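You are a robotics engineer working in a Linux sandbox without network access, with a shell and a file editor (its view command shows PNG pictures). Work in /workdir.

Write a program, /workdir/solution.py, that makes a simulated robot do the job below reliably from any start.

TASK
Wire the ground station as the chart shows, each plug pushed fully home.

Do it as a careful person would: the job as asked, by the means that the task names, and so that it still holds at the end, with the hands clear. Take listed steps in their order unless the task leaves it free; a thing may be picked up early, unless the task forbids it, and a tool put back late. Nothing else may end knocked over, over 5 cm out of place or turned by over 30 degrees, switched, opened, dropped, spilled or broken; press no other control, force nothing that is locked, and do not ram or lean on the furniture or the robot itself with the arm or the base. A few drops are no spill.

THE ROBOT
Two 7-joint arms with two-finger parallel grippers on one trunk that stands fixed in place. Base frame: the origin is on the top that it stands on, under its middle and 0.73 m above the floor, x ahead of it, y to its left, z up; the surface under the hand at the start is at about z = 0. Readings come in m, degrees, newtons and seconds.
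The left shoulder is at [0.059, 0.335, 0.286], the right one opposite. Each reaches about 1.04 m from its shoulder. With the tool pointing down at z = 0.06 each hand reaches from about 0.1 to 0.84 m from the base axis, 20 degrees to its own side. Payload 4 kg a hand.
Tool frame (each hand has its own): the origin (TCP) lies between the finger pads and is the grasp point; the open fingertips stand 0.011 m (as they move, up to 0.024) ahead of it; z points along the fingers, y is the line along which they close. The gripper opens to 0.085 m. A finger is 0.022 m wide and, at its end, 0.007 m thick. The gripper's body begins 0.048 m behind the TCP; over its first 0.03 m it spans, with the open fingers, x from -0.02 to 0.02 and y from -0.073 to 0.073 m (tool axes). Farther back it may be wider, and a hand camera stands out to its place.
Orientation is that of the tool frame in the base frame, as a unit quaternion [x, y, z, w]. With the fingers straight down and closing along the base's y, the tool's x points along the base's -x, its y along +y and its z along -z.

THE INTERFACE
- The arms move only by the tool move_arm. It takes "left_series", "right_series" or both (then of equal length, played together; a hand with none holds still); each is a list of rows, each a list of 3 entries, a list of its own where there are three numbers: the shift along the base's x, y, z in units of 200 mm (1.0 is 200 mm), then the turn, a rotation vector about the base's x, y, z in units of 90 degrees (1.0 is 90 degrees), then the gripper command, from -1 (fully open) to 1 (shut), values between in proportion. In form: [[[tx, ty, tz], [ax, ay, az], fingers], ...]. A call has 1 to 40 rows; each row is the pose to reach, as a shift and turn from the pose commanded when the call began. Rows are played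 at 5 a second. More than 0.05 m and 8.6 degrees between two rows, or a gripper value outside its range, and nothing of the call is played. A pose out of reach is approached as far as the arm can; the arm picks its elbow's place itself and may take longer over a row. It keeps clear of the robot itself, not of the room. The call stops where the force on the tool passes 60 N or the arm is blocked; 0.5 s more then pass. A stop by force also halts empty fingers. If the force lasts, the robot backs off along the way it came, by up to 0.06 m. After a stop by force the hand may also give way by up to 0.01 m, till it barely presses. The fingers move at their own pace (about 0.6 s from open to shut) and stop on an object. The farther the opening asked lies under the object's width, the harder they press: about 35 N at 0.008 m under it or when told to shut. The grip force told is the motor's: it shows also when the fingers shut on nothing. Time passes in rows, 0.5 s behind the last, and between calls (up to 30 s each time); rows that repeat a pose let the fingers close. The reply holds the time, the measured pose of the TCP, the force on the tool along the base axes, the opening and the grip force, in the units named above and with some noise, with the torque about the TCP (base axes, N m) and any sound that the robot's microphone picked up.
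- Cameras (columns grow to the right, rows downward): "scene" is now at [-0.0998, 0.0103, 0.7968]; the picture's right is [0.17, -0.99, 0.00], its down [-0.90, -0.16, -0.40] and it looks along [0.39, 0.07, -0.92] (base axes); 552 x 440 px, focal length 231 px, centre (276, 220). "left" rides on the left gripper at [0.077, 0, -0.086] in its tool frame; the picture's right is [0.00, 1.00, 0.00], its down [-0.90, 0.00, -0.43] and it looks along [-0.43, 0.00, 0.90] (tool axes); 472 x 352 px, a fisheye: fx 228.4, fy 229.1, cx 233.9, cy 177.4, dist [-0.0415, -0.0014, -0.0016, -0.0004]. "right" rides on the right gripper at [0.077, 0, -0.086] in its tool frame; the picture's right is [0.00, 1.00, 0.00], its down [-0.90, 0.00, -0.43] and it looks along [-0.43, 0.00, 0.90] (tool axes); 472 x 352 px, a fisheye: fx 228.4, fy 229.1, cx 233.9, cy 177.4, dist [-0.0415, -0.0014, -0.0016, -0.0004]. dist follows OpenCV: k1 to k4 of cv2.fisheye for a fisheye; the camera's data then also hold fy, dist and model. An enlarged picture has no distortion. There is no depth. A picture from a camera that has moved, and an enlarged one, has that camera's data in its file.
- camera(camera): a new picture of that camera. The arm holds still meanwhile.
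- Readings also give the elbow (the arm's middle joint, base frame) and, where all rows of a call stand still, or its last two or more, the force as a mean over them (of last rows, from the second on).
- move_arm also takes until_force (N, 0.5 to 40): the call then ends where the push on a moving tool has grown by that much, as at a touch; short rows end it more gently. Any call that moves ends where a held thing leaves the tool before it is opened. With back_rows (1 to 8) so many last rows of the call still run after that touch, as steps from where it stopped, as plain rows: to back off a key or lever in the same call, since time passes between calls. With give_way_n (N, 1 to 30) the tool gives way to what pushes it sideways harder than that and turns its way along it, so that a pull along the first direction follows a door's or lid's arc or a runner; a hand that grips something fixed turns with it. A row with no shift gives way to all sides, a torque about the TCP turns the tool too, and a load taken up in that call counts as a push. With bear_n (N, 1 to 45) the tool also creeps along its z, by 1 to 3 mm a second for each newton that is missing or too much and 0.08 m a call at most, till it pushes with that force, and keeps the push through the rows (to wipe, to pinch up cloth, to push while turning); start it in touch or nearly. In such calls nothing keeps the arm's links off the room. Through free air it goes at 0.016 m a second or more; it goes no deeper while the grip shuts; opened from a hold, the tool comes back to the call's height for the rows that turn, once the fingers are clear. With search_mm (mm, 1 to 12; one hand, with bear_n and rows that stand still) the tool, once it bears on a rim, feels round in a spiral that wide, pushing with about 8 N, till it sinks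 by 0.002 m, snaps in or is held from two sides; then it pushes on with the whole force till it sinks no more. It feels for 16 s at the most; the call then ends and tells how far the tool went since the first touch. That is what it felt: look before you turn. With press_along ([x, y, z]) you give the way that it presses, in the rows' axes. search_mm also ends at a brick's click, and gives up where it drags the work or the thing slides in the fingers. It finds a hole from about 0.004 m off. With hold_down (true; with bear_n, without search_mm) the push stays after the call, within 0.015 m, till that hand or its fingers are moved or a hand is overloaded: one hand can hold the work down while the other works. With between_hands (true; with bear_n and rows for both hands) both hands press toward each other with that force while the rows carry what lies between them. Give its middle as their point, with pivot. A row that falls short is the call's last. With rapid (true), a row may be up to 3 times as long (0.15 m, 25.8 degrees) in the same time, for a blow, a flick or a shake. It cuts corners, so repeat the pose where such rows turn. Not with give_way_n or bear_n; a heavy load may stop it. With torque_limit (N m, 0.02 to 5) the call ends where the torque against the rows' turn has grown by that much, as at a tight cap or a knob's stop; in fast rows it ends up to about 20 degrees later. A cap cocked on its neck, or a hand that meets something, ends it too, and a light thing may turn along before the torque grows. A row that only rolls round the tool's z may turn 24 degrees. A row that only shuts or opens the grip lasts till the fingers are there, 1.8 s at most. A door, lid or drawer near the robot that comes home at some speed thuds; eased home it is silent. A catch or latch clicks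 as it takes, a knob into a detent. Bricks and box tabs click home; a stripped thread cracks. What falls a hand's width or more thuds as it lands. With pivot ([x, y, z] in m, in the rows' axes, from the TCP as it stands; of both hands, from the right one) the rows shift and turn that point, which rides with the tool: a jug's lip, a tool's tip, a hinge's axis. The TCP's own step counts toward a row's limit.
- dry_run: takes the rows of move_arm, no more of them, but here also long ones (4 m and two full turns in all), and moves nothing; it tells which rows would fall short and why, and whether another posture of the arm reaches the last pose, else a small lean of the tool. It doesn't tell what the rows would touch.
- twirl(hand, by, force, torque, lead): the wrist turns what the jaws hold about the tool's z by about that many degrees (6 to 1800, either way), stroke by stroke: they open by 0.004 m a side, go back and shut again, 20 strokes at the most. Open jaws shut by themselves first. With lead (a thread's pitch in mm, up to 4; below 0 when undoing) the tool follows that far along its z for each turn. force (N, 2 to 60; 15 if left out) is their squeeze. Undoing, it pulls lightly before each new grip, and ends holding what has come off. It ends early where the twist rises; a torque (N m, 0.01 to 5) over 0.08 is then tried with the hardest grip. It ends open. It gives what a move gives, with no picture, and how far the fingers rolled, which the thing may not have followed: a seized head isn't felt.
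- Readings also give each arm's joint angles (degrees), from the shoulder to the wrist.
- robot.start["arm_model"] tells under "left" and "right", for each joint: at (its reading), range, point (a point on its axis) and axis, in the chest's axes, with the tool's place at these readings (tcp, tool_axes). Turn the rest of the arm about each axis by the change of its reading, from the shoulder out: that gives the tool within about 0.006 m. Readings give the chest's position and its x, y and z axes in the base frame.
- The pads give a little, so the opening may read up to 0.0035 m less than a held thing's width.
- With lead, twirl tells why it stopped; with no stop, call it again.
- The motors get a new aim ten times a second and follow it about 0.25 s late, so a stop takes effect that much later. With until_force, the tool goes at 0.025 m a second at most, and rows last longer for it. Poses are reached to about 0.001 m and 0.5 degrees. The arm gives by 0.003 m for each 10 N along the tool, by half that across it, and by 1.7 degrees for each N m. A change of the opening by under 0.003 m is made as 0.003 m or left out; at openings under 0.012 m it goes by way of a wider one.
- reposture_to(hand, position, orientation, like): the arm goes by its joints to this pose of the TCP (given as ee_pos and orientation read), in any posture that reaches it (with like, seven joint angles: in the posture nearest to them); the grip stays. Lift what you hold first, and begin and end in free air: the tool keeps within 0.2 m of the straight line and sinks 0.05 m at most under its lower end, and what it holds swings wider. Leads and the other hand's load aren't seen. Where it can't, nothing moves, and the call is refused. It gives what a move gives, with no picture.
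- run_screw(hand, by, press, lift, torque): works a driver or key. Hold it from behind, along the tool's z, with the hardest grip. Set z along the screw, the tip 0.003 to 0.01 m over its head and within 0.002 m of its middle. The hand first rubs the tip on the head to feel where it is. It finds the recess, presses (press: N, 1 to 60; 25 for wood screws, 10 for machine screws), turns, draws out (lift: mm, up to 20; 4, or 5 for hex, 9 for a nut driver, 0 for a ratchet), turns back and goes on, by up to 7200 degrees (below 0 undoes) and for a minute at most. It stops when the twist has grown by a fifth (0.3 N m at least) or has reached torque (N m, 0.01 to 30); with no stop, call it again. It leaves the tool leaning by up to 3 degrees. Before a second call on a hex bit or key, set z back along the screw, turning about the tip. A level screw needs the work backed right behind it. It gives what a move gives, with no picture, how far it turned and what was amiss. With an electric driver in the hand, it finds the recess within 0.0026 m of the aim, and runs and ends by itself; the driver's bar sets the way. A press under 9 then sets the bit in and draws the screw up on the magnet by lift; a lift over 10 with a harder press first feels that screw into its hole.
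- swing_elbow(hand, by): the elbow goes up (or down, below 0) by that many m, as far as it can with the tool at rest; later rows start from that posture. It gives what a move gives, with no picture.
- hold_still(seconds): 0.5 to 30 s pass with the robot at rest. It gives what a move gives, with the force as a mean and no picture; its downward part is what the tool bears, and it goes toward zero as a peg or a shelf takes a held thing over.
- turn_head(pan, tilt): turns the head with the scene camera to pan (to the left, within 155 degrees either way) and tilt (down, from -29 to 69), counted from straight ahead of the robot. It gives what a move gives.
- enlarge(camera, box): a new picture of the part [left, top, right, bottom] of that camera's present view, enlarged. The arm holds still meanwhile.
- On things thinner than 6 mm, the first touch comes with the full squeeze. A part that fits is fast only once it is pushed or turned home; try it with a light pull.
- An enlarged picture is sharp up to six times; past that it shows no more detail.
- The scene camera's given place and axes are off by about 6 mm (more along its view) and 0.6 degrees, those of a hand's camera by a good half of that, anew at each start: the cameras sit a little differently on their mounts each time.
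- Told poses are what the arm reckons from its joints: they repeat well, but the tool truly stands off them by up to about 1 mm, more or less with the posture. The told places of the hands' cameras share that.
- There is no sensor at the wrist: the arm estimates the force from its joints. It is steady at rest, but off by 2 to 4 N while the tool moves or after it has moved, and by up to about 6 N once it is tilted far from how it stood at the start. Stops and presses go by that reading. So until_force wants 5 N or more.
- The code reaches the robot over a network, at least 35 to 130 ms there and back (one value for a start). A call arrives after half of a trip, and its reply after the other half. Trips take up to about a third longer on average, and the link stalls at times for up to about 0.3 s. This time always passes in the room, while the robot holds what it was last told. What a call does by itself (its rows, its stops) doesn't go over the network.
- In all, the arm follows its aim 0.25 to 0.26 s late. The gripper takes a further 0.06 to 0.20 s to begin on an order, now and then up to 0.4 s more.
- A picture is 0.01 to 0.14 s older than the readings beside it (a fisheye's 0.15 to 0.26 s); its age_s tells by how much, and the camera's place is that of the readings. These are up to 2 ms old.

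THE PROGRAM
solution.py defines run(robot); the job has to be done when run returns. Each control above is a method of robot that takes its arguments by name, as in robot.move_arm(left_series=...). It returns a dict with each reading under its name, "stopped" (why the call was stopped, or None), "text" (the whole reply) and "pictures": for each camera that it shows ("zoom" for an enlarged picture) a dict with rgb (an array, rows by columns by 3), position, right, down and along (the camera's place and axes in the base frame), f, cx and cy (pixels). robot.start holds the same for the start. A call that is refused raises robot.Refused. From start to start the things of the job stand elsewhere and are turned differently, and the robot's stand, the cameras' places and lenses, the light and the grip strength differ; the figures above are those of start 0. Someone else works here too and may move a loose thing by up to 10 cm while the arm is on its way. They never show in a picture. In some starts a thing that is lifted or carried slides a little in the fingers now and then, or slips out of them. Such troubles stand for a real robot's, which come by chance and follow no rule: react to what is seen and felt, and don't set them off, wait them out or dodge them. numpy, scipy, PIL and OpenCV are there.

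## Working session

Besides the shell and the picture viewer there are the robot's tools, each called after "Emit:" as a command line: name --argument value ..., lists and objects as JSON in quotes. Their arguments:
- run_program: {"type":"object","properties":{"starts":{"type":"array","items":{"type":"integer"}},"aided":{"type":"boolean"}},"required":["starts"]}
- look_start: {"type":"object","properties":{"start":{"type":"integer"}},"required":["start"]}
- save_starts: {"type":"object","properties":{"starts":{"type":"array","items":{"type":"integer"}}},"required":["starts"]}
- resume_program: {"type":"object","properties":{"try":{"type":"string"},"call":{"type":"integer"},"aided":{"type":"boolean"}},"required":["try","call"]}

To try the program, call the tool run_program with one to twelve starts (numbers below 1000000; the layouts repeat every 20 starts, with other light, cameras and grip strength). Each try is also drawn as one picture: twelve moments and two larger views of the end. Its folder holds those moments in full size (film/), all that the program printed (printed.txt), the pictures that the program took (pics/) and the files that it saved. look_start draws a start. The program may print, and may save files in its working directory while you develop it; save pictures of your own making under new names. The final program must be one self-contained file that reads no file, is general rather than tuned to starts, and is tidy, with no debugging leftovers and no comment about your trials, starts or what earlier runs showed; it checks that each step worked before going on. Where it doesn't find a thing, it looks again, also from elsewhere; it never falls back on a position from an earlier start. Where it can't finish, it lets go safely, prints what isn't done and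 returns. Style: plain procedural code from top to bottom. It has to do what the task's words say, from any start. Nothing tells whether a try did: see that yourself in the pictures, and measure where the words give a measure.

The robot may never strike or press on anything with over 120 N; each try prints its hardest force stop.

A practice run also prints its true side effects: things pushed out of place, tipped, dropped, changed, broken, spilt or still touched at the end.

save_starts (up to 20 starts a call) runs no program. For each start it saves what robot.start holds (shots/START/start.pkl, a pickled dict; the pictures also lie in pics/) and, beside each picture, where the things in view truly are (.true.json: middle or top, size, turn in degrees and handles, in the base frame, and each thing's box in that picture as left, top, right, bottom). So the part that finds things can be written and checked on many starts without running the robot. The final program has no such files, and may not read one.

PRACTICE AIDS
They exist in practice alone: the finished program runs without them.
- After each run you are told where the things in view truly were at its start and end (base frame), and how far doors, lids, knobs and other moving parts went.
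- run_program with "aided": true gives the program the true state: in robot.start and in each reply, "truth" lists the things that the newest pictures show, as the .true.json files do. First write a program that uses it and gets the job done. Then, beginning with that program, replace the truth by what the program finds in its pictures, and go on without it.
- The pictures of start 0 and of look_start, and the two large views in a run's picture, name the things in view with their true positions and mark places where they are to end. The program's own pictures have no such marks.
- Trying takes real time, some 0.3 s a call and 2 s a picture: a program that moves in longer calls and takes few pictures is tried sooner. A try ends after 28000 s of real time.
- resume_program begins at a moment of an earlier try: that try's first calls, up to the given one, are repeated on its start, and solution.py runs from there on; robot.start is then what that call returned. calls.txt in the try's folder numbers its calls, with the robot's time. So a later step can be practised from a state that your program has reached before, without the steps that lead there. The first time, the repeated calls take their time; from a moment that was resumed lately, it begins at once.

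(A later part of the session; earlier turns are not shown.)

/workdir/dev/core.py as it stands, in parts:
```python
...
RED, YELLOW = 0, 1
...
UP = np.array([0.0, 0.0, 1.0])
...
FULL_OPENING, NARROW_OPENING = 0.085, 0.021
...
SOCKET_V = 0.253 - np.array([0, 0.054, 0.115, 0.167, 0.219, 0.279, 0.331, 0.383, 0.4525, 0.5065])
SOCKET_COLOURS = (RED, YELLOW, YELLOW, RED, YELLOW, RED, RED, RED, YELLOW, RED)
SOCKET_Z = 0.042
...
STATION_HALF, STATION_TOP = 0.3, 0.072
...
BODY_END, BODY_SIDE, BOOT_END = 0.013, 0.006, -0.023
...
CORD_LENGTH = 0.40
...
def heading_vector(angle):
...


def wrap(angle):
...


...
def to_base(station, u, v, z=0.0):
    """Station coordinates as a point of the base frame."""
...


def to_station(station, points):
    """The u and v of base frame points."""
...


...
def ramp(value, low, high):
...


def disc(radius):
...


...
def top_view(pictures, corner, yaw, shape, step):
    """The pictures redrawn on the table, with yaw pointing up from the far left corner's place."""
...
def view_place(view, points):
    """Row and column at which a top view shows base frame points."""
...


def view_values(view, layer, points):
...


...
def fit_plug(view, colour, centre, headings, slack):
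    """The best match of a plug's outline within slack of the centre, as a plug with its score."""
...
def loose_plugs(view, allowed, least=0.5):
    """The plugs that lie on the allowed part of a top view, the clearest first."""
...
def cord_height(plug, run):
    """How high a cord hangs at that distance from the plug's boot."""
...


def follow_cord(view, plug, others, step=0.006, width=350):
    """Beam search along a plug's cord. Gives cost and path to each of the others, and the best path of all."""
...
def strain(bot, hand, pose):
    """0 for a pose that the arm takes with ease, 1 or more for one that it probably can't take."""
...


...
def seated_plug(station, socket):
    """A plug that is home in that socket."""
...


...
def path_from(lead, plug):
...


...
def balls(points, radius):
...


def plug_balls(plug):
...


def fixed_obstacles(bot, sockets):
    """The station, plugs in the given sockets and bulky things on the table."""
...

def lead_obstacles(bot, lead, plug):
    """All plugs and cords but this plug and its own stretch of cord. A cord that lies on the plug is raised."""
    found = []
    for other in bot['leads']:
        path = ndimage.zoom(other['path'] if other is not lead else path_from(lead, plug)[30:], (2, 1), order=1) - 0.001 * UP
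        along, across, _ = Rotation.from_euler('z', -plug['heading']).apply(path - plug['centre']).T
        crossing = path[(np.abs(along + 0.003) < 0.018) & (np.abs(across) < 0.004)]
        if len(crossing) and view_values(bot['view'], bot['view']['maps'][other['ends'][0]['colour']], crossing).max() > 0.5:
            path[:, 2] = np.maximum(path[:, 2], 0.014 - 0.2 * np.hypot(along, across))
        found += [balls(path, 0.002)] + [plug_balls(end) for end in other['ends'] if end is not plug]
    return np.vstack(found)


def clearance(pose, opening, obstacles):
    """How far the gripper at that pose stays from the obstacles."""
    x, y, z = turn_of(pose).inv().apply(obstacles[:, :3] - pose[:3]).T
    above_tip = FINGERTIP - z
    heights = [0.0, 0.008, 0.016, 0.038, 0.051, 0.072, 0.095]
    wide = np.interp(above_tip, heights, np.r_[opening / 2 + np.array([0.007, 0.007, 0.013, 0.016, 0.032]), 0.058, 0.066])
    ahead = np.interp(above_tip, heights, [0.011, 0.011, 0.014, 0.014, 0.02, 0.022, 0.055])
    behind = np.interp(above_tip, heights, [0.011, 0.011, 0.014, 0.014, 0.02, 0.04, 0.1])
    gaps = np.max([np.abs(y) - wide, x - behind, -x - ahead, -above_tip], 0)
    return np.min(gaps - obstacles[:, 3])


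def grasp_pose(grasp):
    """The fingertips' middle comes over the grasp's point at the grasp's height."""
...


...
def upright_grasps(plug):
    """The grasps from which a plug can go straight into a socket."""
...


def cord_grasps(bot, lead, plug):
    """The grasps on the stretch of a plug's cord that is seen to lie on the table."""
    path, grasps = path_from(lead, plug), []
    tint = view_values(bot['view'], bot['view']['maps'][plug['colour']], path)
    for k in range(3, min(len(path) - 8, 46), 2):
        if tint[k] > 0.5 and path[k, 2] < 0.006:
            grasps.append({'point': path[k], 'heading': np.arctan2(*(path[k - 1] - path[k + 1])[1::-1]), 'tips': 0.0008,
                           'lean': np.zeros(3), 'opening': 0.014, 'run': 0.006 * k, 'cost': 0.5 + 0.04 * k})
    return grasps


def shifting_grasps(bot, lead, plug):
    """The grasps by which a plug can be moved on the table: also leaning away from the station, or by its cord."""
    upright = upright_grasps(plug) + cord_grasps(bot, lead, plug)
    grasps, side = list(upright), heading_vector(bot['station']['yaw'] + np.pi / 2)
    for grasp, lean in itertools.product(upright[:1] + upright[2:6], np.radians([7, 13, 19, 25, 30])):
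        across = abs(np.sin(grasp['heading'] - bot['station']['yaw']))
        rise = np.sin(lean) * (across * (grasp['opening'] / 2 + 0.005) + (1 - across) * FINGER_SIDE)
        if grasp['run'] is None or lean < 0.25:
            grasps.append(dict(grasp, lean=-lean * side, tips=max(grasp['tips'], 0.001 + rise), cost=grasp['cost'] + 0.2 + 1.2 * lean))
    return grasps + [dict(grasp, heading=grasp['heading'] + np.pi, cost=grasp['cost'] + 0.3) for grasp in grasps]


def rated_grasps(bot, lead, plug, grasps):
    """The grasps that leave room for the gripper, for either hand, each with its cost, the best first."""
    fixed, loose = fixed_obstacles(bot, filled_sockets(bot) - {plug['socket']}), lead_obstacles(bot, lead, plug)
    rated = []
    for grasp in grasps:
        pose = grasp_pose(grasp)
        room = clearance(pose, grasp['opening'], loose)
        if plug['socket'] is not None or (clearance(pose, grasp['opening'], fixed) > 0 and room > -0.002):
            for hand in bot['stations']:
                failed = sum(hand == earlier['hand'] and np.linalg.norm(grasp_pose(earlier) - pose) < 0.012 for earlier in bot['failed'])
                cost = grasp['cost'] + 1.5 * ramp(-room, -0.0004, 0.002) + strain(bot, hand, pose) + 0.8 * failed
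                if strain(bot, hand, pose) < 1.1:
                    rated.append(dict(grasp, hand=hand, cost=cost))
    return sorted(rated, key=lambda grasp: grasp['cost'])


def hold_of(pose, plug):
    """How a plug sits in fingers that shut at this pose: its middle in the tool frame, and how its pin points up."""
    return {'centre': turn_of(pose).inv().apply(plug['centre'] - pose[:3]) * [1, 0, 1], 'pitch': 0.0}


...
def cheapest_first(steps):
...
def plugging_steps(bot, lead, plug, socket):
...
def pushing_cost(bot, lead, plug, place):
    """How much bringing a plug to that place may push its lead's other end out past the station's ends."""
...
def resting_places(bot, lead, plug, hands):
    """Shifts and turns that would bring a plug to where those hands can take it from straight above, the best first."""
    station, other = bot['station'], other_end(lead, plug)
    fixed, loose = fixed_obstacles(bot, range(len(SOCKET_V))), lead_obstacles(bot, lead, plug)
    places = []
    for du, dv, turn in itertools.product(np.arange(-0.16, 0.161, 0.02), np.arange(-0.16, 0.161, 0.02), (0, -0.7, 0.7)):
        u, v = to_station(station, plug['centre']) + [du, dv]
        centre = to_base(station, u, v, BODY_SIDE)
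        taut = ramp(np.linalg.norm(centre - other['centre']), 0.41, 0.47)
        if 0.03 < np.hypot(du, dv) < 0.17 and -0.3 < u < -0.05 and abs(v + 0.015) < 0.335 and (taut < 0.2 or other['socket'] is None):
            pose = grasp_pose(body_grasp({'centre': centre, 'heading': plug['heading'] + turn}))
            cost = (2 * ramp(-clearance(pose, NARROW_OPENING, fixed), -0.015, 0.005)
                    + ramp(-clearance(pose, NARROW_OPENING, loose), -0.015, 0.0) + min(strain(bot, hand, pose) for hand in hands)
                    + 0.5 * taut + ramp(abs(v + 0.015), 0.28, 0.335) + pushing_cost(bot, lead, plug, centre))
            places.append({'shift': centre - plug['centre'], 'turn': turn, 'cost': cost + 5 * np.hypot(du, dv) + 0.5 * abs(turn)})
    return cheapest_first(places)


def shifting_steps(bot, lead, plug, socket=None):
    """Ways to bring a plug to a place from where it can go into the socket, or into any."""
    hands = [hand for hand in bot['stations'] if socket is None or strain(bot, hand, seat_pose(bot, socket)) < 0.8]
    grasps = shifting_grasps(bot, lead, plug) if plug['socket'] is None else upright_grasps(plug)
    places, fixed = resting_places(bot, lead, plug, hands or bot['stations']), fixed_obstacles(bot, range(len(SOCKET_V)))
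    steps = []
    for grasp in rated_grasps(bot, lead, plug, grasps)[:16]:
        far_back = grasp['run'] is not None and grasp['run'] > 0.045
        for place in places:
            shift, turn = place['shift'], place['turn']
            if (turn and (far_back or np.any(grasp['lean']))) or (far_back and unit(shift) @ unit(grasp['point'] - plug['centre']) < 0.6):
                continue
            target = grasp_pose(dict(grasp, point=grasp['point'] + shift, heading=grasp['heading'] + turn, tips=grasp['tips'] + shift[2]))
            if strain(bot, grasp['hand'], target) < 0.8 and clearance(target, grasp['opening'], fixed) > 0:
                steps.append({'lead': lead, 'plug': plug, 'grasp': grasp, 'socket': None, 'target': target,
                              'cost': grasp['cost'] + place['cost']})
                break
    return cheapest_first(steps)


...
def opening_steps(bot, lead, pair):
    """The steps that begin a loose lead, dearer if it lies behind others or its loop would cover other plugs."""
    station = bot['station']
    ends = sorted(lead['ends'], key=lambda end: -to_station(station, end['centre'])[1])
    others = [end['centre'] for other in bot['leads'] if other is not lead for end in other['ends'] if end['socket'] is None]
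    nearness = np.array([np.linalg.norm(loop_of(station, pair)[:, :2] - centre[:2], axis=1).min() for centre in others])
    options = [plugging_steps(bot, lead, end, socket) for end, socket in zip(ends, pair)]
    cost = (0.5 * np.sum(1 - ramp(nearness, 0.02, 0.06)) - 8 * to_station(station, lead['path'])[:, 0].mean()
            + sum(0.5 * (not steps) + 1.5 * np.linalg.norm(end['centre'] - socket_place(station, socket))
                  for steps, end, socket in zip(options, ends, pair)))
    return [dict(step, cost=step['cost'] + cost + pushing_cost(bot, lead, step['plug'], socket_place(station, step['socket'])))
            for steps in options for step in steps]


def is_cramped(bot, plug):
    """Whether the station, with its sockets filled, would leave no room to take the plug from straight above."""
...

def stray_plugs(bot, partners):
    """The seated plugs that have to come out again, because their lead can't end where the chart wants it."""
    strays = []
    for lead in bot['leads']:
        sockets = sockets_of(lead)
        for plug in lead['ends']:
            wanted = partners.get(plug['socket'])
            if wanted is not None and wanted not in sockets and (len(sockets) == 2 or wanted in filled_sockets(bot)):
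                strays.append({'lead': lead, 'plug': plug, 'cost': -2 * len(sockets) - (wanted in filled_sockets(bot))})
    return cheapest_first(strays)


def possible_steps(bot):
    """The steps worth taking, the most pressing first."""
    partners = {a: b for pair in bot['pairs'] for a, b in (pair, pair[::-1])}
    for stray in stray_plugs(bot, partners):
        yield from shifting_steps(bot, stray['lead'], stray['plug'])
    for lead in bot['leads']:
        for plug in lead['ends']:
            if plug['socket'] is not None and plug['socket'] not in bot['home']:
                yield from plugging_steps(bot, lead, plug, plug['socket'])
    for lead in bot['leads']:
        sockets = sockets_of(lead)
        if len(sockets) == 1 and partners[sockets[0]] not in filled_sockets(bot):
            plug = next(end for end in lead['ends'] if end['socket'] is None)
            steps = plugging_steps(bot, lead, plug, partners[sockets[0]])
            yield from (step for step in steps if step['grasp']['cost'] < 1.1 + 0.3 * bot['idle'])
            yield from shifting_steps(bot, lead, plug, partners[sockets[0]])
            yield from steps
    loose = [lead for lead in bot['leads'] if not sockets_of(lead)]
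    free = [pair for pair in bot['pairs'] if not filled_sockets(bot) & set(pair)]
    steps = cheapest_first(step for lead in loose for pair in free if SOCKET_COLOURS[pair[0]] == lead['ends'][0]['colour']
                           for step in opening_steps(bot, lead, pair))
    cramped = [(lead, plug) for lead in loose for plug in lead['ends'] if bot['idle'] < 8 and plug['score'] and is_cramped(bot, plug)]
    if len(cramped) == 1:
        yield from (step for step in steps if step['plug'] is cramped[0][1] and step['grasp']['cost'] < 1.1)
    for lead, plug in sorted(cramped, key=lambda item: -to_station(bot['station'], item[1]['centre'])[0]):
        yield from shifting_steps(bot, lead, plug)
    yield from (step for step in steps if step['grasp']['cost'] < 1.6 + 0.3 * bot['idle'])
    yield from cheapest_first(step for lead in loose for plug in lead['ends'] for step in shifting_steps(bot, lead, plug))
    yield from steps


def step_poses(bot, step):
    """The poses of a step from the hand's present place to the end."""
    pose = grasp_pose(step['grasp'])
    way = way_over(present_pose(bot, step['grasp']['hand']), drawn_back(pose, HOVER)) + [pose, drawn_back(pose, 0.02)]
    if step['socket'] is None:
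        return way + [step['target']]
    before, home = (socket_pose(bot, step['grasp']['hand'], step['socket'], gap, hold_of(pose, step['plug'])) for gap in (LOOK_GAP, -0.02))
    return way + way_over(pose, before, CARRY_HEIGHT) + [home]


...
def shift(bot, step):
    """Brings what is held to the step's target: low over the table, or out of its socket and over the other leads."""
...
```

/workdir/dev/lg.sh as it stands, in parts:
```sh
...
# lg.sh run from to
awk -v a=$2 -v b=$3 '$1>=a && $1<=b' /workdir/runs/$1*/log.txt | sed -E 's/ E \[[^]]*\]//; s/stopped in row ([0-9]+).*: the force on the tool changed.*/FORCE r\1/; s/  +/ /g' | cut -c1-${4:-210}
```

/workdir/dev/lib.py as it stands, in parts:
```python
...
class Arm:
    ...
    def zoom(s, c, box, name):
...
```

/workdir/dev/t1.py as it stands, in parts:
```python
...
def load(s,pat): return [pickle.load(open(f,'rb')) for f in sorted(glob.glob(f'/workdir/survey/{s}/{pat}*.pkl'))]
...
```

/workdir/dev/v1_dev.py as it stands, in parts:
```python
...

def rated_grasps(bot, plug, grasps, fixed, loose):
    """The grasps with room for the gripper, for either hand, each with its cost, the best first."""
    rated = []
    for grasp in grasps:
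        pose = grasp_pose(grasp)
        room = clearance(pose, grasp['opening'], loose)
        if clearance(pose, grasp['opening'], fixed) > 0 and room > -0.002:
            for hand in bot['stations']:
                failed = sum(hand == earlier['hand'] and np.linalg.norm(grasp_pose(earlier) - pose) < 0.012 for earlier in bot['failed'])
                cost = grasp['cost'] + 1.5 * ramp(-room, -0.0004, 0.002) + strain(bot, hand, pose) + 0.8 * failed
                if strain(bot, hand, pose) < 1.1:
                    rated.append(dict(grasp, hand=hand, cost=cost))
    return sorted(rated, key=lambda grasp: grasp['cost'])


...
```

View /workdir/tmp/a.png

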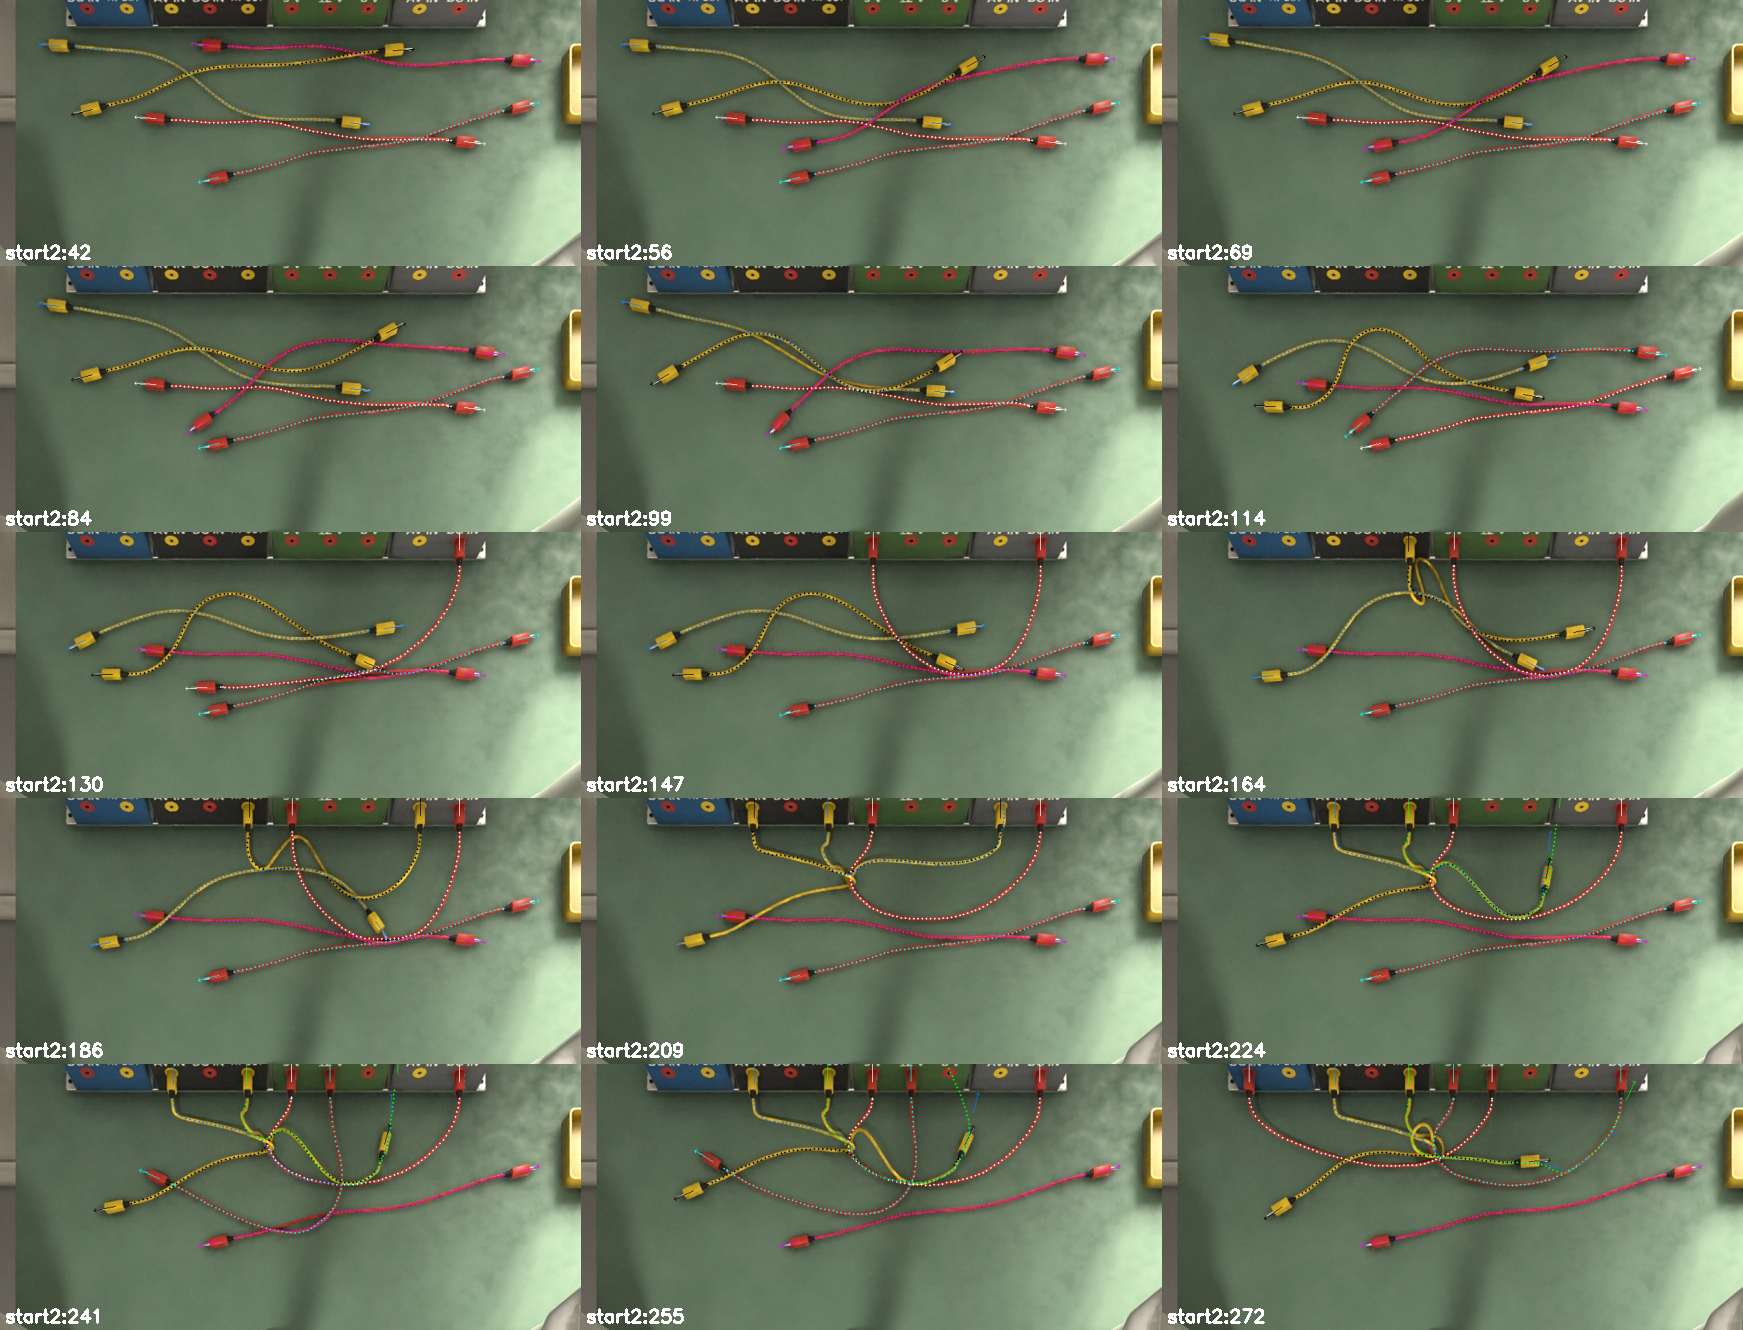

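```bash
cd /workdir && sed -n 1,32p runs/015_start3/log.txt | sed -E 's/  +/ /g' | cut -c1-190; cat > dev/t6.py <<'EOF'
"""scores of seated plugs and of empty sockets in the stored looks"""
import sys, glob, pickle; sys.path.insert(0,'/workdir/dev')
from core import *
S=[]
for f in sorted(glob.glob('/workdir/runs/01[35]*/*look.pkl')):
    d = pickle.load(open(f, 'rb')); st=d['station']
    view = top_view(d['pictures'], to_base(st, 0.1, 0.44, 0.004), st['yaw'], (520, 940), 0.001)
    S.append([fit_plug(view, c, seated_plug(st, s)['centre'], [st['yaw']], 0.007)['score'] for s, c in enumerate(SOCKET_COLOURS)])
S=np.array(S)
for s in range(10): print(s, 'empty max %.2f' % S[:,s][S[:,s]<0.45].max(), 'seated min', np.round(np.sort(S[:,s][S[:,s]>=0.45])[:3],2))
EOF
python dev/t6.py
```

```text
 0 0.0 locate_station []
 6 1.2 = {origin=[0.4362 0.1263 0. ] yaw=-0.786}
 6 1.2 choose_wrist [left]
 7 5.0 > l 12 [0.432, 0.5681, 0.2862] F [0.0, -1.5, -1.2] w 0.0852 J [-4, 22, 41, 87, -14, 75, -141] E [0.22, 0.35, 0.67] 2.5s
 8 15.5 > l 0 [0.4322, 0.5679, 0.2855] F [0.1, -0.7, -0.2] w 0.0852 J [-4, 21, 40, 88, 165, -75, 37] E [0.22, 0.35, 0.67] 6.8s
 9 18.1 > l 10 [0.2817, 0.5358, 0.2204] F [-1.0, -0.3, 0.0] w 0.0852 J [5, 7, 54, 119, 172, -56, -8] E [0.12, 0.33, 0.7] 2.0s
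 9 18.1 choose_wrist [right]
 10 20.6 > r 9 [0.2353, -0.0921, 0.2198] F [-0.5, -2.3, 0.6] w 0.0852 J [52, 4, 0, 119, 0, 56, 120] E [0.08, -0.3, 0.7] 2.0s
 10 20.6 look_at_chart []
 16 21.8 = [[0 6] [1 2] [3 7] [4 8] [5 9]]
 18 24.0 correct_hand_camera [left]
 19 26.0 > l 3 [0.2818, 0.5359, 0.2203] F [-0.6, 0.2, -0.6] w 0.012 J [5, 7, 55, 119, 172, -56, -8] E [0.12, 0.33, 0.7] 1.2s
 20 26.0 = True
 20 26.0 measure_station [left]
 22 31.3 > l 17 [0.5656, 0.3541, 0.0845] F [0.4, -0.5, -0.2] w 0.0852 J [13, 42, 26, 92, 157, -50, 66] E [0.34, 0.27, 0.59] 3.6s
 25 34.9 > l 13 [0.3316, 0.122, 0.0855] F [0.4, -0.3, 0.5] w 0.0852 J [58, 27, 27, 124, 157, -33, 31] E [0.17, 0.17, 0.66] 2.5s
 27 34.9 > dry left hand would fall short: row 7, 8 (row 7: the arm would meet the other arm; short by 0.028 m and 0.0 degrees; no clear posture reaches the last pos
 29 37.3 > l 7 [0.2452, 0.034, 0.0853] F [1.5, -0.1, -0.3] w 0.0852 J [78, 27, 27, 123, 157, -34, 11] E [0.1, 0.14, 0.66] 1.7s
 31 41.8 > l 19 [0.2826, 0.5359, 0.22] F [0.4, -0.9, 0.3] w 0.0212 J [23, 12, 78, 119, 166, -57, 0] E [0.15, 0.3, 0.7] 3.6s
 32 43.1 > l 0 [0.2824, 0.5361, 0.2198] F [-0.1, -0.9, 1.0] w 0.0212 J [17, 9, 68, 119, 170, -56, -5] E [0.13, 0.32, 0.7] 1.0s
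 32 43.1 rings [0, 6, 8] [[-0.0, 0.3], [0.1, 0.2], [-0.1, -0.4]]
 32 43.1 = {origin=[0.4474 0.1321 0. ] yaw=-0.7845}
 32 43.1 correct_hand_camera [right]
 33 44.9 > r 3 [0.2354, -0.0919, 0.2197] F [-0.5, -2.3, 0.8] w 0.012 J [52, 4, 0, 119, 0, 56, 120] E [0.09, -0.3, 0.71] 1.7s
 34 44.9 = True
 34 44.9 measure_station [right]
 36 48.6 > r 8 [0.2074, -0.0033, 0.0853] F [-1.9, -2.3, 0.2] w 0.0852 J [68, 26, 4, 121, -3, 32, 72] E [0.13, -0.15, 0.66] 1.9s
 39 50.9 > r 7 [0.2947, 0.0831, 0.0848] F [-0.7, -1.2, 2.4] w 0.0852 J [63, 37, 4, 98, -4, 44, 78] E [0.18, -0.1, 0.62] 1.2s
 42 53.3 > r 8 [0.4113, 0.2002, 0.0844] F [-0.6, -2.6, 1.1] w 0.0852 J [58, 55, 5, 58, -4, 66, 81] E [0.25, -0.04, 0.52] 1.4s
 44 56.7 > r 13 [0.2346, -0.0924, 0.2202] F [-1.1, -2.3, 0.7] w 0.0208 J [47, 4, -6, 119, 0, 56, 119] E [0.09, -0.31, 0.7] 2.3s
 44 56.7 rings [9, 7, 4] [[-0.1, -0.4], [0.1, 0.5], [-0.1, -0.1]]
 44 56.7 = {origin=[0.4462 0.1322 0. ] yaw=-0.7845}
0 empty max 0.35 seated min [0.63 0.63 0.64]
1 empty max 0.25 seated min [0.69 0.74 0.75]
2 empty max 0.30 seated min [0.56 0.56 0.57]
3 empty max 0.32 seated min [0.53 0.53 0.54]
4 empty max 0.32 seated min [0.51 0.54 0.55]
5 empty max 0.24 seated min [0.61 0.61 0.61]
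6 empty max 0.25 seated min [0.61 0.61 0.61]
7 empty max 0.24 seated min [0.65 0.65 0.65]
8 empty max 0.26 seated min [0.63 0.63 0.67]
9 empty max 0.27 seated min [0.63 0.63 0.63]
```

```bash
cd /workdir && for r in 015_start2 015_start3; do grep -A4 -E "push_home" runs/$r/log.txt | grep -E "push_home|> [lr] .*(until|bear)" | sed -E 's/ E \[[^]]*\]//; s/ J \[[^]]*\]//; s/stopped in row ([0-9]+).*: the force on the tool changed.*/FORCE r\1/; s/  +/ /g' | cut -c1-200 | head -48; done; grep -m3 "origin" runs/015_start2/log.txt
```

```text
 123 216.5 push_home [right 9 False]
 124 219.1 > r 13 {'until_force': 20} [0.4549, -0.2449, 0.0631] F [-1.9, -0.7, 2.3] w 0.0119 snap FORCE r10
 140 250.6 push_home [right 5 False]
 141 253.2 > r 13 {'until_force': 20} [0.454, -0.0171, 0.0635] F [-0.5, 1.9, -0.4] w 0.0119 snap FORCE r10
 156 281.4 push_home [left 4 False]
 157 284.2 > l 14 {'until_force': 20} [0.4543, 0.0432, 0.062] F [-0.4, 2.9, -0.4] w 0.0119 snap FORCE r11
 173 314.8 push_home [right 8 False]
 174 316.8 > r 14 {'until_force': 20} [0.4431, -0.1912, 0.063] F [0.1, -0.5, 0.0] w 0.0119 FORCE r7
 177 319.9 push_home [right 8 True]
 178 321.6 > r 14 {'until_force': 7} [0.4445, -0.191, 0.0633] F [-2.2, -0.2, -0.7] w 0.0119 FORCE r5
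 179 324.4 > r 3 {'bear_n': 20, 'search_mm': 5} [0.4515, -0.1913, 0.0643] F [1.3, -1.1, -0.4] w 0.0119 [[0.0065, -0.0003, 0.0011]] stopped in row 3 (right hand): it sank and bears again, or is held fr
 180 326.9 > r 11 {'until_force': 30} [0.4579, -0.1915, 0.0629] F [-0.9, -0.5, -0.8] w 0.0119 snap FORCE r9
 195 356.0 push_home [right 2 False]
 196 358.6 > r 14 {'until_force': 20} [0.4499, 0.1469, 0.0633] F [0.8, 1.1, -0.3] w 0.0119 FORCE r10
 197 361.3 > r 11 {'until_force': 30} [0.4554, 0.1472, 0.0621] F [-0.1, -0.1, 0.6] w 0.0119 snap FORCE r10
 233 431.2 push_home [right 6 False]
 234 433.8 > r 13 {'until_force': 20} [0.4559, -0.0691, 0.0631] F [-1.2, 1.8, 1.7] w 0.0119 snap FORCE r10
 264 488.4 push_home [left 0 False]
 265 490.9 > l 13 {'until_force': 20} [0.4545, 0.2623, 0.0621] F [-1.1, 2.2, 0.2] w 0.0119 snap FORCE r10
 282 519.4 push_home [right 7 False]
 283 522.0 > r 13 {'until_force': 20} [0.456, -0.121, 0.0635] F [0.0, 1.8, -0.9] w 0.0119 snap FORCE r10
 300 551.2 push_home [right 3 False]
 301 554.0 > r 13 {'until_force': 20} [0.4538, 0.0948, 0.0632] F [-1.4, 1.7, -1.0] w 0.0119 snap FORCE r11
 96 127.5 push_home [left 3 False]
 97 130.1 > l 13 {'until_force': 20} [0.4939, 0.2061, 0.0624] F [-1.1, 0.1, -0.2] w 0.012 snap FORCE r10
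 116 162.2 push_home [left 7 False]
 117 164.9 > l 13 {'until_force': 20} [0.3417, 0.0526, 0.0642] F [-3.5, -0.9, -1.1] w 0.012 snap FORCE r11
 137 191.5 push_home [left 1 False]
 138 193.6 > l 14 {'until_force': 20} [0.5664, 0.2942, 0.0625] F [-1.1, -0.7, 0.6] w 0.012 FORCE r7
 141 196.8 push_home [left 1 True]
 142 198.5 > l 14 {'until_force': 7} [0.5686, 0.2915, 0.0625] F [1.3, -3.0, -0.3] w 0.012 FORCE r6
 143 201.5 > l 3 {'bear_n': 20, 'search_mm': 5} [0.5727, 0.2875, 0.0638] F [-0.2, 0.8, -0.7] w 0.012 [[0.0047, -0.0047, 0.0011]] stopped in row 3 (left hand): it sank and bears again, or is held from 
 144 204.2 > l 11 {'until_force': 30} [0.577, 0.2834, 0.0621] F [0.2, -0.3, -1.0] w 0.012 snap FORCE r10
 164 233.7 push_home [left 2 False]
 165 236.6 > l 14 {'until_force': 20} [0.5316, 0.2426, 0.0626] F [-2.4, -1.0, 1.2] w 0.012 snap FORCE r12
 185 267.9 push_home [left 6 False]
 186 270.5 > l 13 {'until_force': 20} [0.3775, 0.0906, 0.0622] F [-1.2, -0.6, 1.5] w 0.012 snap FORCE r10
 223 318.9 push_home [left 0 False]
 224 321.6 > l 13 {'until_force': 20} [0.6129, 0.3239, 0.0622] F [-2.2, 0.6, 0.0] w 0.012 snap FORCE r10
 308 441.0 push_home [left 0 False]
 309 443.8 > l 13 {'until_force': 20} [0.6131, 0.3234, 0.0619] F [-2.8, -2.3, 0.8] w 0.012 snap FORCE r11
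 346 500.9 push_home [left 2 False]
 347 503.5 > l 14 {'until_force': 20} [0.5304, 0.2435, 0.0621] F [2.8, -4.6, -0.5] w 0.012 snap FORCE r10
   6    1.4 = {origin=[0.4715 0.0126 0.  ] yaw=-0.009348}
  26   32.2 = {origin=[0.474 0.0095 0.  ] yaw=0.0001237}
  38   50.8 = {origin=[0.4731 0.0074 0.  ] yaw=-0.001187}
```

```bash
cd /workdir && cp dev/core.py dev/v2_core.py && cat > dev/p6_survey.py <<'EOF'


# ---------------------------------------------------------------- which plugs belong together
# A lead is the list of its two plugs. Each plug has the nearer half of the cord as its path, from the boot on.
# A plug that is out of sight is guessed from the cord and has a score of 0.

def other_end(lead, plug):
    return lead[lead[0] is plug]


def sockets_of(plugs):
    return tuple(sorted(plug['socket'] for plug in plugs if plug['socket'] is not None))


def all_plugs(leads):
    return [plug for lead in leads for plug in lead]


def filled_sockets(bot):
    return set(sockets_of(all_plugs(bot['leads'])))


def seated_plug(station, socket):
    """A plug that is home in that socket."""
    return {'centre': to_base(station, -BODY_END, SOCKET_V[socket], SOCKET_Z), 'heading': station['yaw'],
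            'colour': SOCKET_COLOURS[socket], 'socket': socket}


def seated_plugs(view, station):
    plugs = []
    for socket, colour in enumerate(SOCKET_COLOURS):
        plug = fit_plug(view, colour, seated_plug(station, socket)['centre'], [station['yaw']], 0.007)
        if plug['score'] > 0.45:
            plugs.append(dict(plug, socket=socket))
    return plugs


def bulky_things(view):
    """Where a top view shows something red or yellow that is too big for a plug."""
    mask = (view['maps'].max(0) > 0.3).astype(np.uint8)
    return cv2.dilate(cv2.morphologyEx(mask, cv2.MORPH_OPEN, disc(0.016 / view['step'])), disc(0.012 / view['step'])) > 0


def further_plugs(view, station, known, least):
    """The plugs on the table that a top view shows besides the known ones."""
    u, v = np.moveaxis(to_station(station, view['points']), -1, 0)
    on_table = ((u < -0.003) | (np.abs(v) > STATION_HALF)) & ~bulky_things(view)
    return [plug for plug in loose_plugs(view, on_table, least)
            if all(np.linalg.norm(view_place(view, plug['centre']) - view_place(view, other['centre'])) * view['step'] > 0.014
                   for other in known if other['colour'] == plug['colour'])]


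def match_cost(before, plug, plugs):
    """How unlikely it is that a lead's end, as it was before, is now this one of the plugs or, for None, unseen."""
    if before is not None and before['socket'] in sockets_of(plugs):
        return -20 if plug is not None and plug['socket'] == before['socket'] else 60
    if plug is None:
        return 8
    doubt = -20 if plug['socket'] is not None else 5 - 25 * ramp(plug['score'], 0.45, 0.65)
    if before is None:
        return doubt
    way = np.linalg.norm(plug['centre'] - before['centre']) + 0.02 * abs(wrap(plug['heading'] - before['heading']))
    return doubt + min(5 * ramp(way, 0.004, 0.02) + way / 0.03, 12)


def best_matching(costs):
    """One cell of each lead's table, with the least sum and no index used twice but the last, which means unseen."""
    choices = {frozenset(): (0.0, [])}
    for table in costs:
        grown = {}
        for (used, (cost, cells)), cell in itertools.product(choices.items(), np.ndindex(table.shape)):
            taken = (used | set(cell)) - {len(table) - 1}
            if not used & set(cell) and cost + table[cell] < grown.get(taken, (np.inf,))[0]:
                grown[taken] = (cost + table[cell], cells + [cell])
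        choices = grown
    return min(choices.values())[1]


def whole_lead(view, first, second, path):
    """The lead of two plugs, its path raised along the rays of sight to where it hangs from the second."""
    heights = np.maximum(path[:, 2], cord_height(second, np.linspace(CORD_LENGTH, 0, len(path))))
    rays = path - view['eye']
    path = view['eye'] + rays * ((heights - view['eye'][2]) / rays[:, 2])[:, None]
    return [dict(first, path=path[:len(path) // 2]), dict(second, path=path[len(path) // 2:][::-1])]


def guessed_end(plug, path):
    heading = np.arctan2(*(path[-1] - path[-3])[1::-1])
    centre = (path[-1] - BOOT_END * heading_vector(heading)) * [1, 1, 0] + BODY_SIDE * UP
    return dict(plug, centre=centre, heading=heading, socket=None, score=0.0)


def join_plugs(view, plugs, earlier):
    """Sorts the plugs of one colour into leads, by their cords and by where the earlier leads' ends were."""
    joins, open_paths = zip(*(follow_cord(view, plug, plugs) for plug in plugs))
    one_way = np.array([[min(cost, 99) for cost, _ in row] for row in joins])
    links = np.minimum((one_way + one_way.T) / 2, np.minimum(one_way, one_way.T) + 4)
    table = np.pad(10 * links / (links + 8) + np.diag([np.inf] * len(plugs)), (0, 1))
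    costs = [table + np.add.outer(*([match_cost(end, plug, plugs) for plug in plugs + [None]] for end in lead)) for lead in earlier]
    leads = []
    for i, j in map(sorted, best_matching(costs)):
        if j < len(plugs) and links[i, j] < 14:
            i, j = min((i, j), (j, i), key=lambda way: one_way[way])
            leads.append(whole_lead(view, plugs[i], plugs[j], joins[i][j][1]))
        elif j < len(plugs):
            leads.append([dict(plugs[k], path=open_paths[k][:len(open_paths[k]) // 2]) for k in (i, j)])
        elif i < len(plugs):
            leads.append(whole_lead(view, plugs[i], guessed_end(plugs[i], open_paths[i]), open_paths[i]))
    return leads


def sort_into_leads(view, plugs, earlier):
    leads = []
    for colour in (RED, YELLOW):
        count = SOCKET_COLOURS.count(colour)
        group = [plug for plug in plugs if plug['colour'] == colour][:count + 2]
        known = [lead for lead in earlier if lead[0]['colour'] == colour]
        if group:
            leads += join_plugs(view, group, known + [[None, None]] * (count // 2 - len(known)))
    return leads
EOF
python - <<'EOF'
import re
p='/workdir/dev/p7_plan.py'; s=open(p).read()
def rep(a,b,n=1):
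    global s
    assert s.count(a)>=1, a
    s=s.replace(a,b)
a=s.index('def lead_obstacles'); b=s.index('def clearance')
s=s[:a]+'''def plug_obstacles(bot, plug):
    return np.vstack([plug_balls(other) for other in all_plugs(bot['leads']) if other is not plug])


def cord_obstacles(bot, plug):
    """All cords but this plug's own half. A cord that lies on the plug is raised."""
    found = []
    for other in all_plugs(bot['leads']):
        if other is not plug:
            path = ndimage.zoom(other['path'], (2, 1), order=1) - 0.001 * UP
            along, across, _ = Rotation.from_euler('z', -plug['heading']).apply(path - plug['centre']).T
            crossing = path[(np.abs(along + 0.003) < 0.018) & (np.abs(across) < 0.004)]
            if len(crossing) and view_values(bot['view'], bot['view']['maps'][other['colour']], crossing).max() > 0.5:
                path[:, 2] = np.maximum(path[:, 2], 0.014 - 0.2 * np.hypot(along, across))
            found.append(balls(path, 0.002))
    return np.vstack(found)


'''+s[b:]
rep('''def cord_grasps(bot, lead, plug):''','''def cord_grasps(bot, plug):''')
rep("path, grasps = path_from(lead, plug), []","path, grasps = plug['path'], []")
rep("range(3, min(len(path) - 8, 46), 2)","range(3, len(path) - 1, 2)")
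rep("def shifting_grasps(bot, lead, plug):","def shifting_grasps(bot, plug):")
rep("upright_grasps(plug) + cord_grasps(bot, lead, plug)","upright_grasps(plug) + cord_grasps(bot, plug)")
rep("shifting_grasps(bot, lead, plug) if plug['socket'] is None else upright_grasps(plug)","shifting_grasps(bot, plug)")
a=s.index('def rated_grasps'); b=s.index('def hold_of')
s=s[:a]+'''def failure_cost(bot, hand, grasp):
    """Grows with each failure of a grasp of this kind nearby, the more so the more alike it was."""
    spread = 0.03 if grasp['run'] is None else 0.15
    return sum((1 - ramp(np.linalg.norm(earlier['point'] - grasp['point']), 0.008, spread))
               * (0.35 + 0.25 * (earlier['hand'] == hand) + 0.25 * (abs(earlier['tips'] - grasp['tips']) < 0.001))
               for earlier in bot['failed'] if (earlier['run'] is None) == (grasp['run'] is None))


def rated_grasps(bot, plug, grasps):
    """The grasps that keep clear of the station, for either hand, each with its cost, the best first."""
    fixed = fixed_obstacles(bot, filled_sockets(bot) - {plug['socket']})
    loose = np.vstack([plug_obstacles(bot, plug), cord_obstacles(bot, plug)])
    rated = []
    for grasp in grasps:
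        pose = grasp_pose(grasp)
        crowding = np.interp(clearance(pose, grasp['opening'], loose), [-0.006, -0.002, 0.0004], [2.5, 1.5, 0])
        if plug['socket'] is not None or clearance(pose, grasp['opening'], fixed) > 0:
            rated += [dict(grasp, hand=hand, cost=grasp['cost'] + crowding + strain(bot, hand, pose) + failure_cost(bot, hand, grasp))
                      for hand in bot['stations'] if strain(bot, hand, pose) < 1.1]
    return sorted(rated, key=lambda grasp: grasp['cost'])


'''+s[b:]
rep("rated_grasps(bot, lead, plug, ","rated_grasps(bot, plug, ")
rep("""    fixed, loose = fixed_obstacles(bot, range(len(SOCKET_V))), lead_obstacles(bot, lead, plug)
    places = []
    for du, dv, turn in itertools.product(np.arange(-0.16, 0.161, 0.02), np.arange(-0.16, 0.161, 0.02), (0, -0.7, 0.7)):""",
"""    fixed, plugs, cords = fixed_obstacles(bot, range(len(SOCKET_V))), plug_obstacles(bot, plug), cord_obstacles(bot, plug)
    places = []
    for du, dv, turn in itertools.product(np.arange(-0.16, 0.161, 0.02), np.arange(-0.16, 0.161, 0.02), (0, -0.7, 0.7)):""")
rep("""            cost = (2 * ramp(-clearance(pose, NARROW_OPENING, fixed), -0.015, 0.005)
                    + ramp(-clearance(pose, NARROW_OPENING, loose), -0.015, 0.0) + min(strain(bot, hand, pose) for hand in hands)
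                    + 0.5 * taut + ramp(abs(v + 0.015), 0.28, 0.335) + pushing_cost(bot, lead, plug, centre))
            places.append({'shift': centre - plug['centre'], 'turn': turn, 'cost': cost + 5 * np.hypot(du, dv) + 0.5 * abs(turn)})""",
"""            cost = (np.interp(clearance(pose, NARROW_OPENING, fixed), [-0.005, 0.004, 0.016], [3, 1, 0])
                    + np.interp(clearance(pose, NARROW_OPENING, plugs), [0, 0.015], [1.5, 0])
                    + np.interp(clearance(pose, NARROW_OPENING, cords), [-0.008, -0.002, 0.006], [1.5, 0.35, 0])
                    + min(strain(bot, hand, pose) for hand in hands) + 0.5 * taut + ramp(abs(v + 0.015), 0.28, 0.335)
                    + pushing_cost(bot, lead, plug, centre) + 7 * np.hypot(du, dv) + 0.5 * abs(turn))
            places.append({'shift': centre - plug['centre'], 'turn': turn, 'cost': cost})""")
rep("""    grasps = shifting_grasps(bot, plug)
    places, fixed""","""    places, fixed""")
rep("rated_grasps(bot, plug, grasps)[:16]","rated_grasps(bot, plug, shifting_grasps(bot, plug))[:16]")
rep("""            target = grasp_pose(dict(grasp, point=grasp['point'] + shift, heading=grasp['heading'] + turn, tips=grasp['tips'] + shift[2]))""",
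"""            target = grasp_pose(dict(grasp, point=grasp['point'] + shift, heading=grasp['heading'] + turn))""")
rep("ends = sorted(lead['ends'], key","ends = sorted(lead, key")
rep("for end in other['ends'] if end['socket'] is None]","for end in other if end['socket'] is None]")
rep("""    cost = (0.5 * np.sum(1 - ramp(nearness, 0.02, 0.06)) - 8 * to_station(station, lead['path'])[:, 0].mean()
""","""    depth = -to_station(station, np.vstack([end['path'] for end in lead]))[:, 0].mean()
    cost = (0.5 * np.sum(1 - ramp(nearness, 0.02, 0.06)) + 8 * depth - 3 * np.ptp(SOCKET_V[list(pair)])
""")
rep('''"""The steps that begin a loose lead, dearer if it lies behind others or its loop would cover other plugs."""''',
    '''"""The steps that begin a loose lead. Near leads and wide spans come first, loops that would cover plugs last."""''')
a=s.index('def stray_plugs'); b=s.index('def step_poses')
s=s[:a]+'''def possible_steps(bot):
    """The steps worth taking, the most pressing first. The longer nothing has helped, the less choosy it is."""
    partners = {a: b for pair in bot['pairs'] for a, b in (pair, pair[::-1])}
    for lead in bot['leads']:
        for plug in lead:
            if plug['socket'] is not None and plug['socket'] not in bot['home']:
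                yield from plugging_steps(bot, lead, plug, plug['socket'])
    for lead in bot['leads']:
        sockets = sockets_of(lead)
        if len(sockets) == 1 and partners[sockets[0]] not in filled_sockets(bot):
            plug = next(end for end in lead if end['socket'] is None)
            steps = plugging_steps(bot, lead, plug, partners[sockets[0]])
            yield from (step for step in steps if step['grasp']['cost'] < 1.1 + 0.3 * bot['idle'])
            yield from cheapest_first(shifting_steps(bot, lead, plug, partners[sockets[0]]) + raised(steps, 1.0))
    loose = [lead for lead in bot['leads'] if not sockets_of(lead)]
    free = [pair for pair in bot['pairs'] if not filled_sockets(bot) & set(pair)]
    steps = cheapest_first(step for lead in loose for pair in free if SOCKET_COLOURS[pair[0]] == lead[0]['colour']
                           for step in opening_steps(bot, lead, pair))
    cramped = [(lead, plug) for lead in loose for plug in lead if bot['idle'] < 8 and plug['score'] and is_cramped(bot, plug)]
    if len(cramped) == 1:
        yield from (step for step in steps if step['plug'] is cramped[0][1] and step['grasp']['cost'] < 1.1)
    for lead, plug in sorted(cramped, key=lambda item: -to_station(bot['station'], item[1]['centre'])[0]):
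        yield from (step for step in shifting_steps(bot, lead, plug) if step['grasp']['cost'] < 3)
    yield from (step for step in steps if step['grasp']['cost'] < 1.6 + 0.3 * bot['idle'])
    yield from cheapest_first(step for lead in loose for plug in lead for step in shifting_steps(bot, lead, plug))
    yield from steps


'''+s[b:]
rep("""            yield from cheapest_first(shifting_steps(bot, lead, plug, partners[sockets[0]]) + raised(steps, 1.0))""",
"""            yield from (step for step in shifting_steps(bot, lead, plug, partners[sockets[0]]) if step['grasp']['cost'] < 4)
            yield from steps""")
open(p,'w').write(s)
EOF
grep -n "lead\[" dev/p7_plan.py
```

```text
257:    steps = cheapest_first(step for lead in loose for pair in free if SOCKET_COLOURS[pair[0]] == lead[0]['colour']
```

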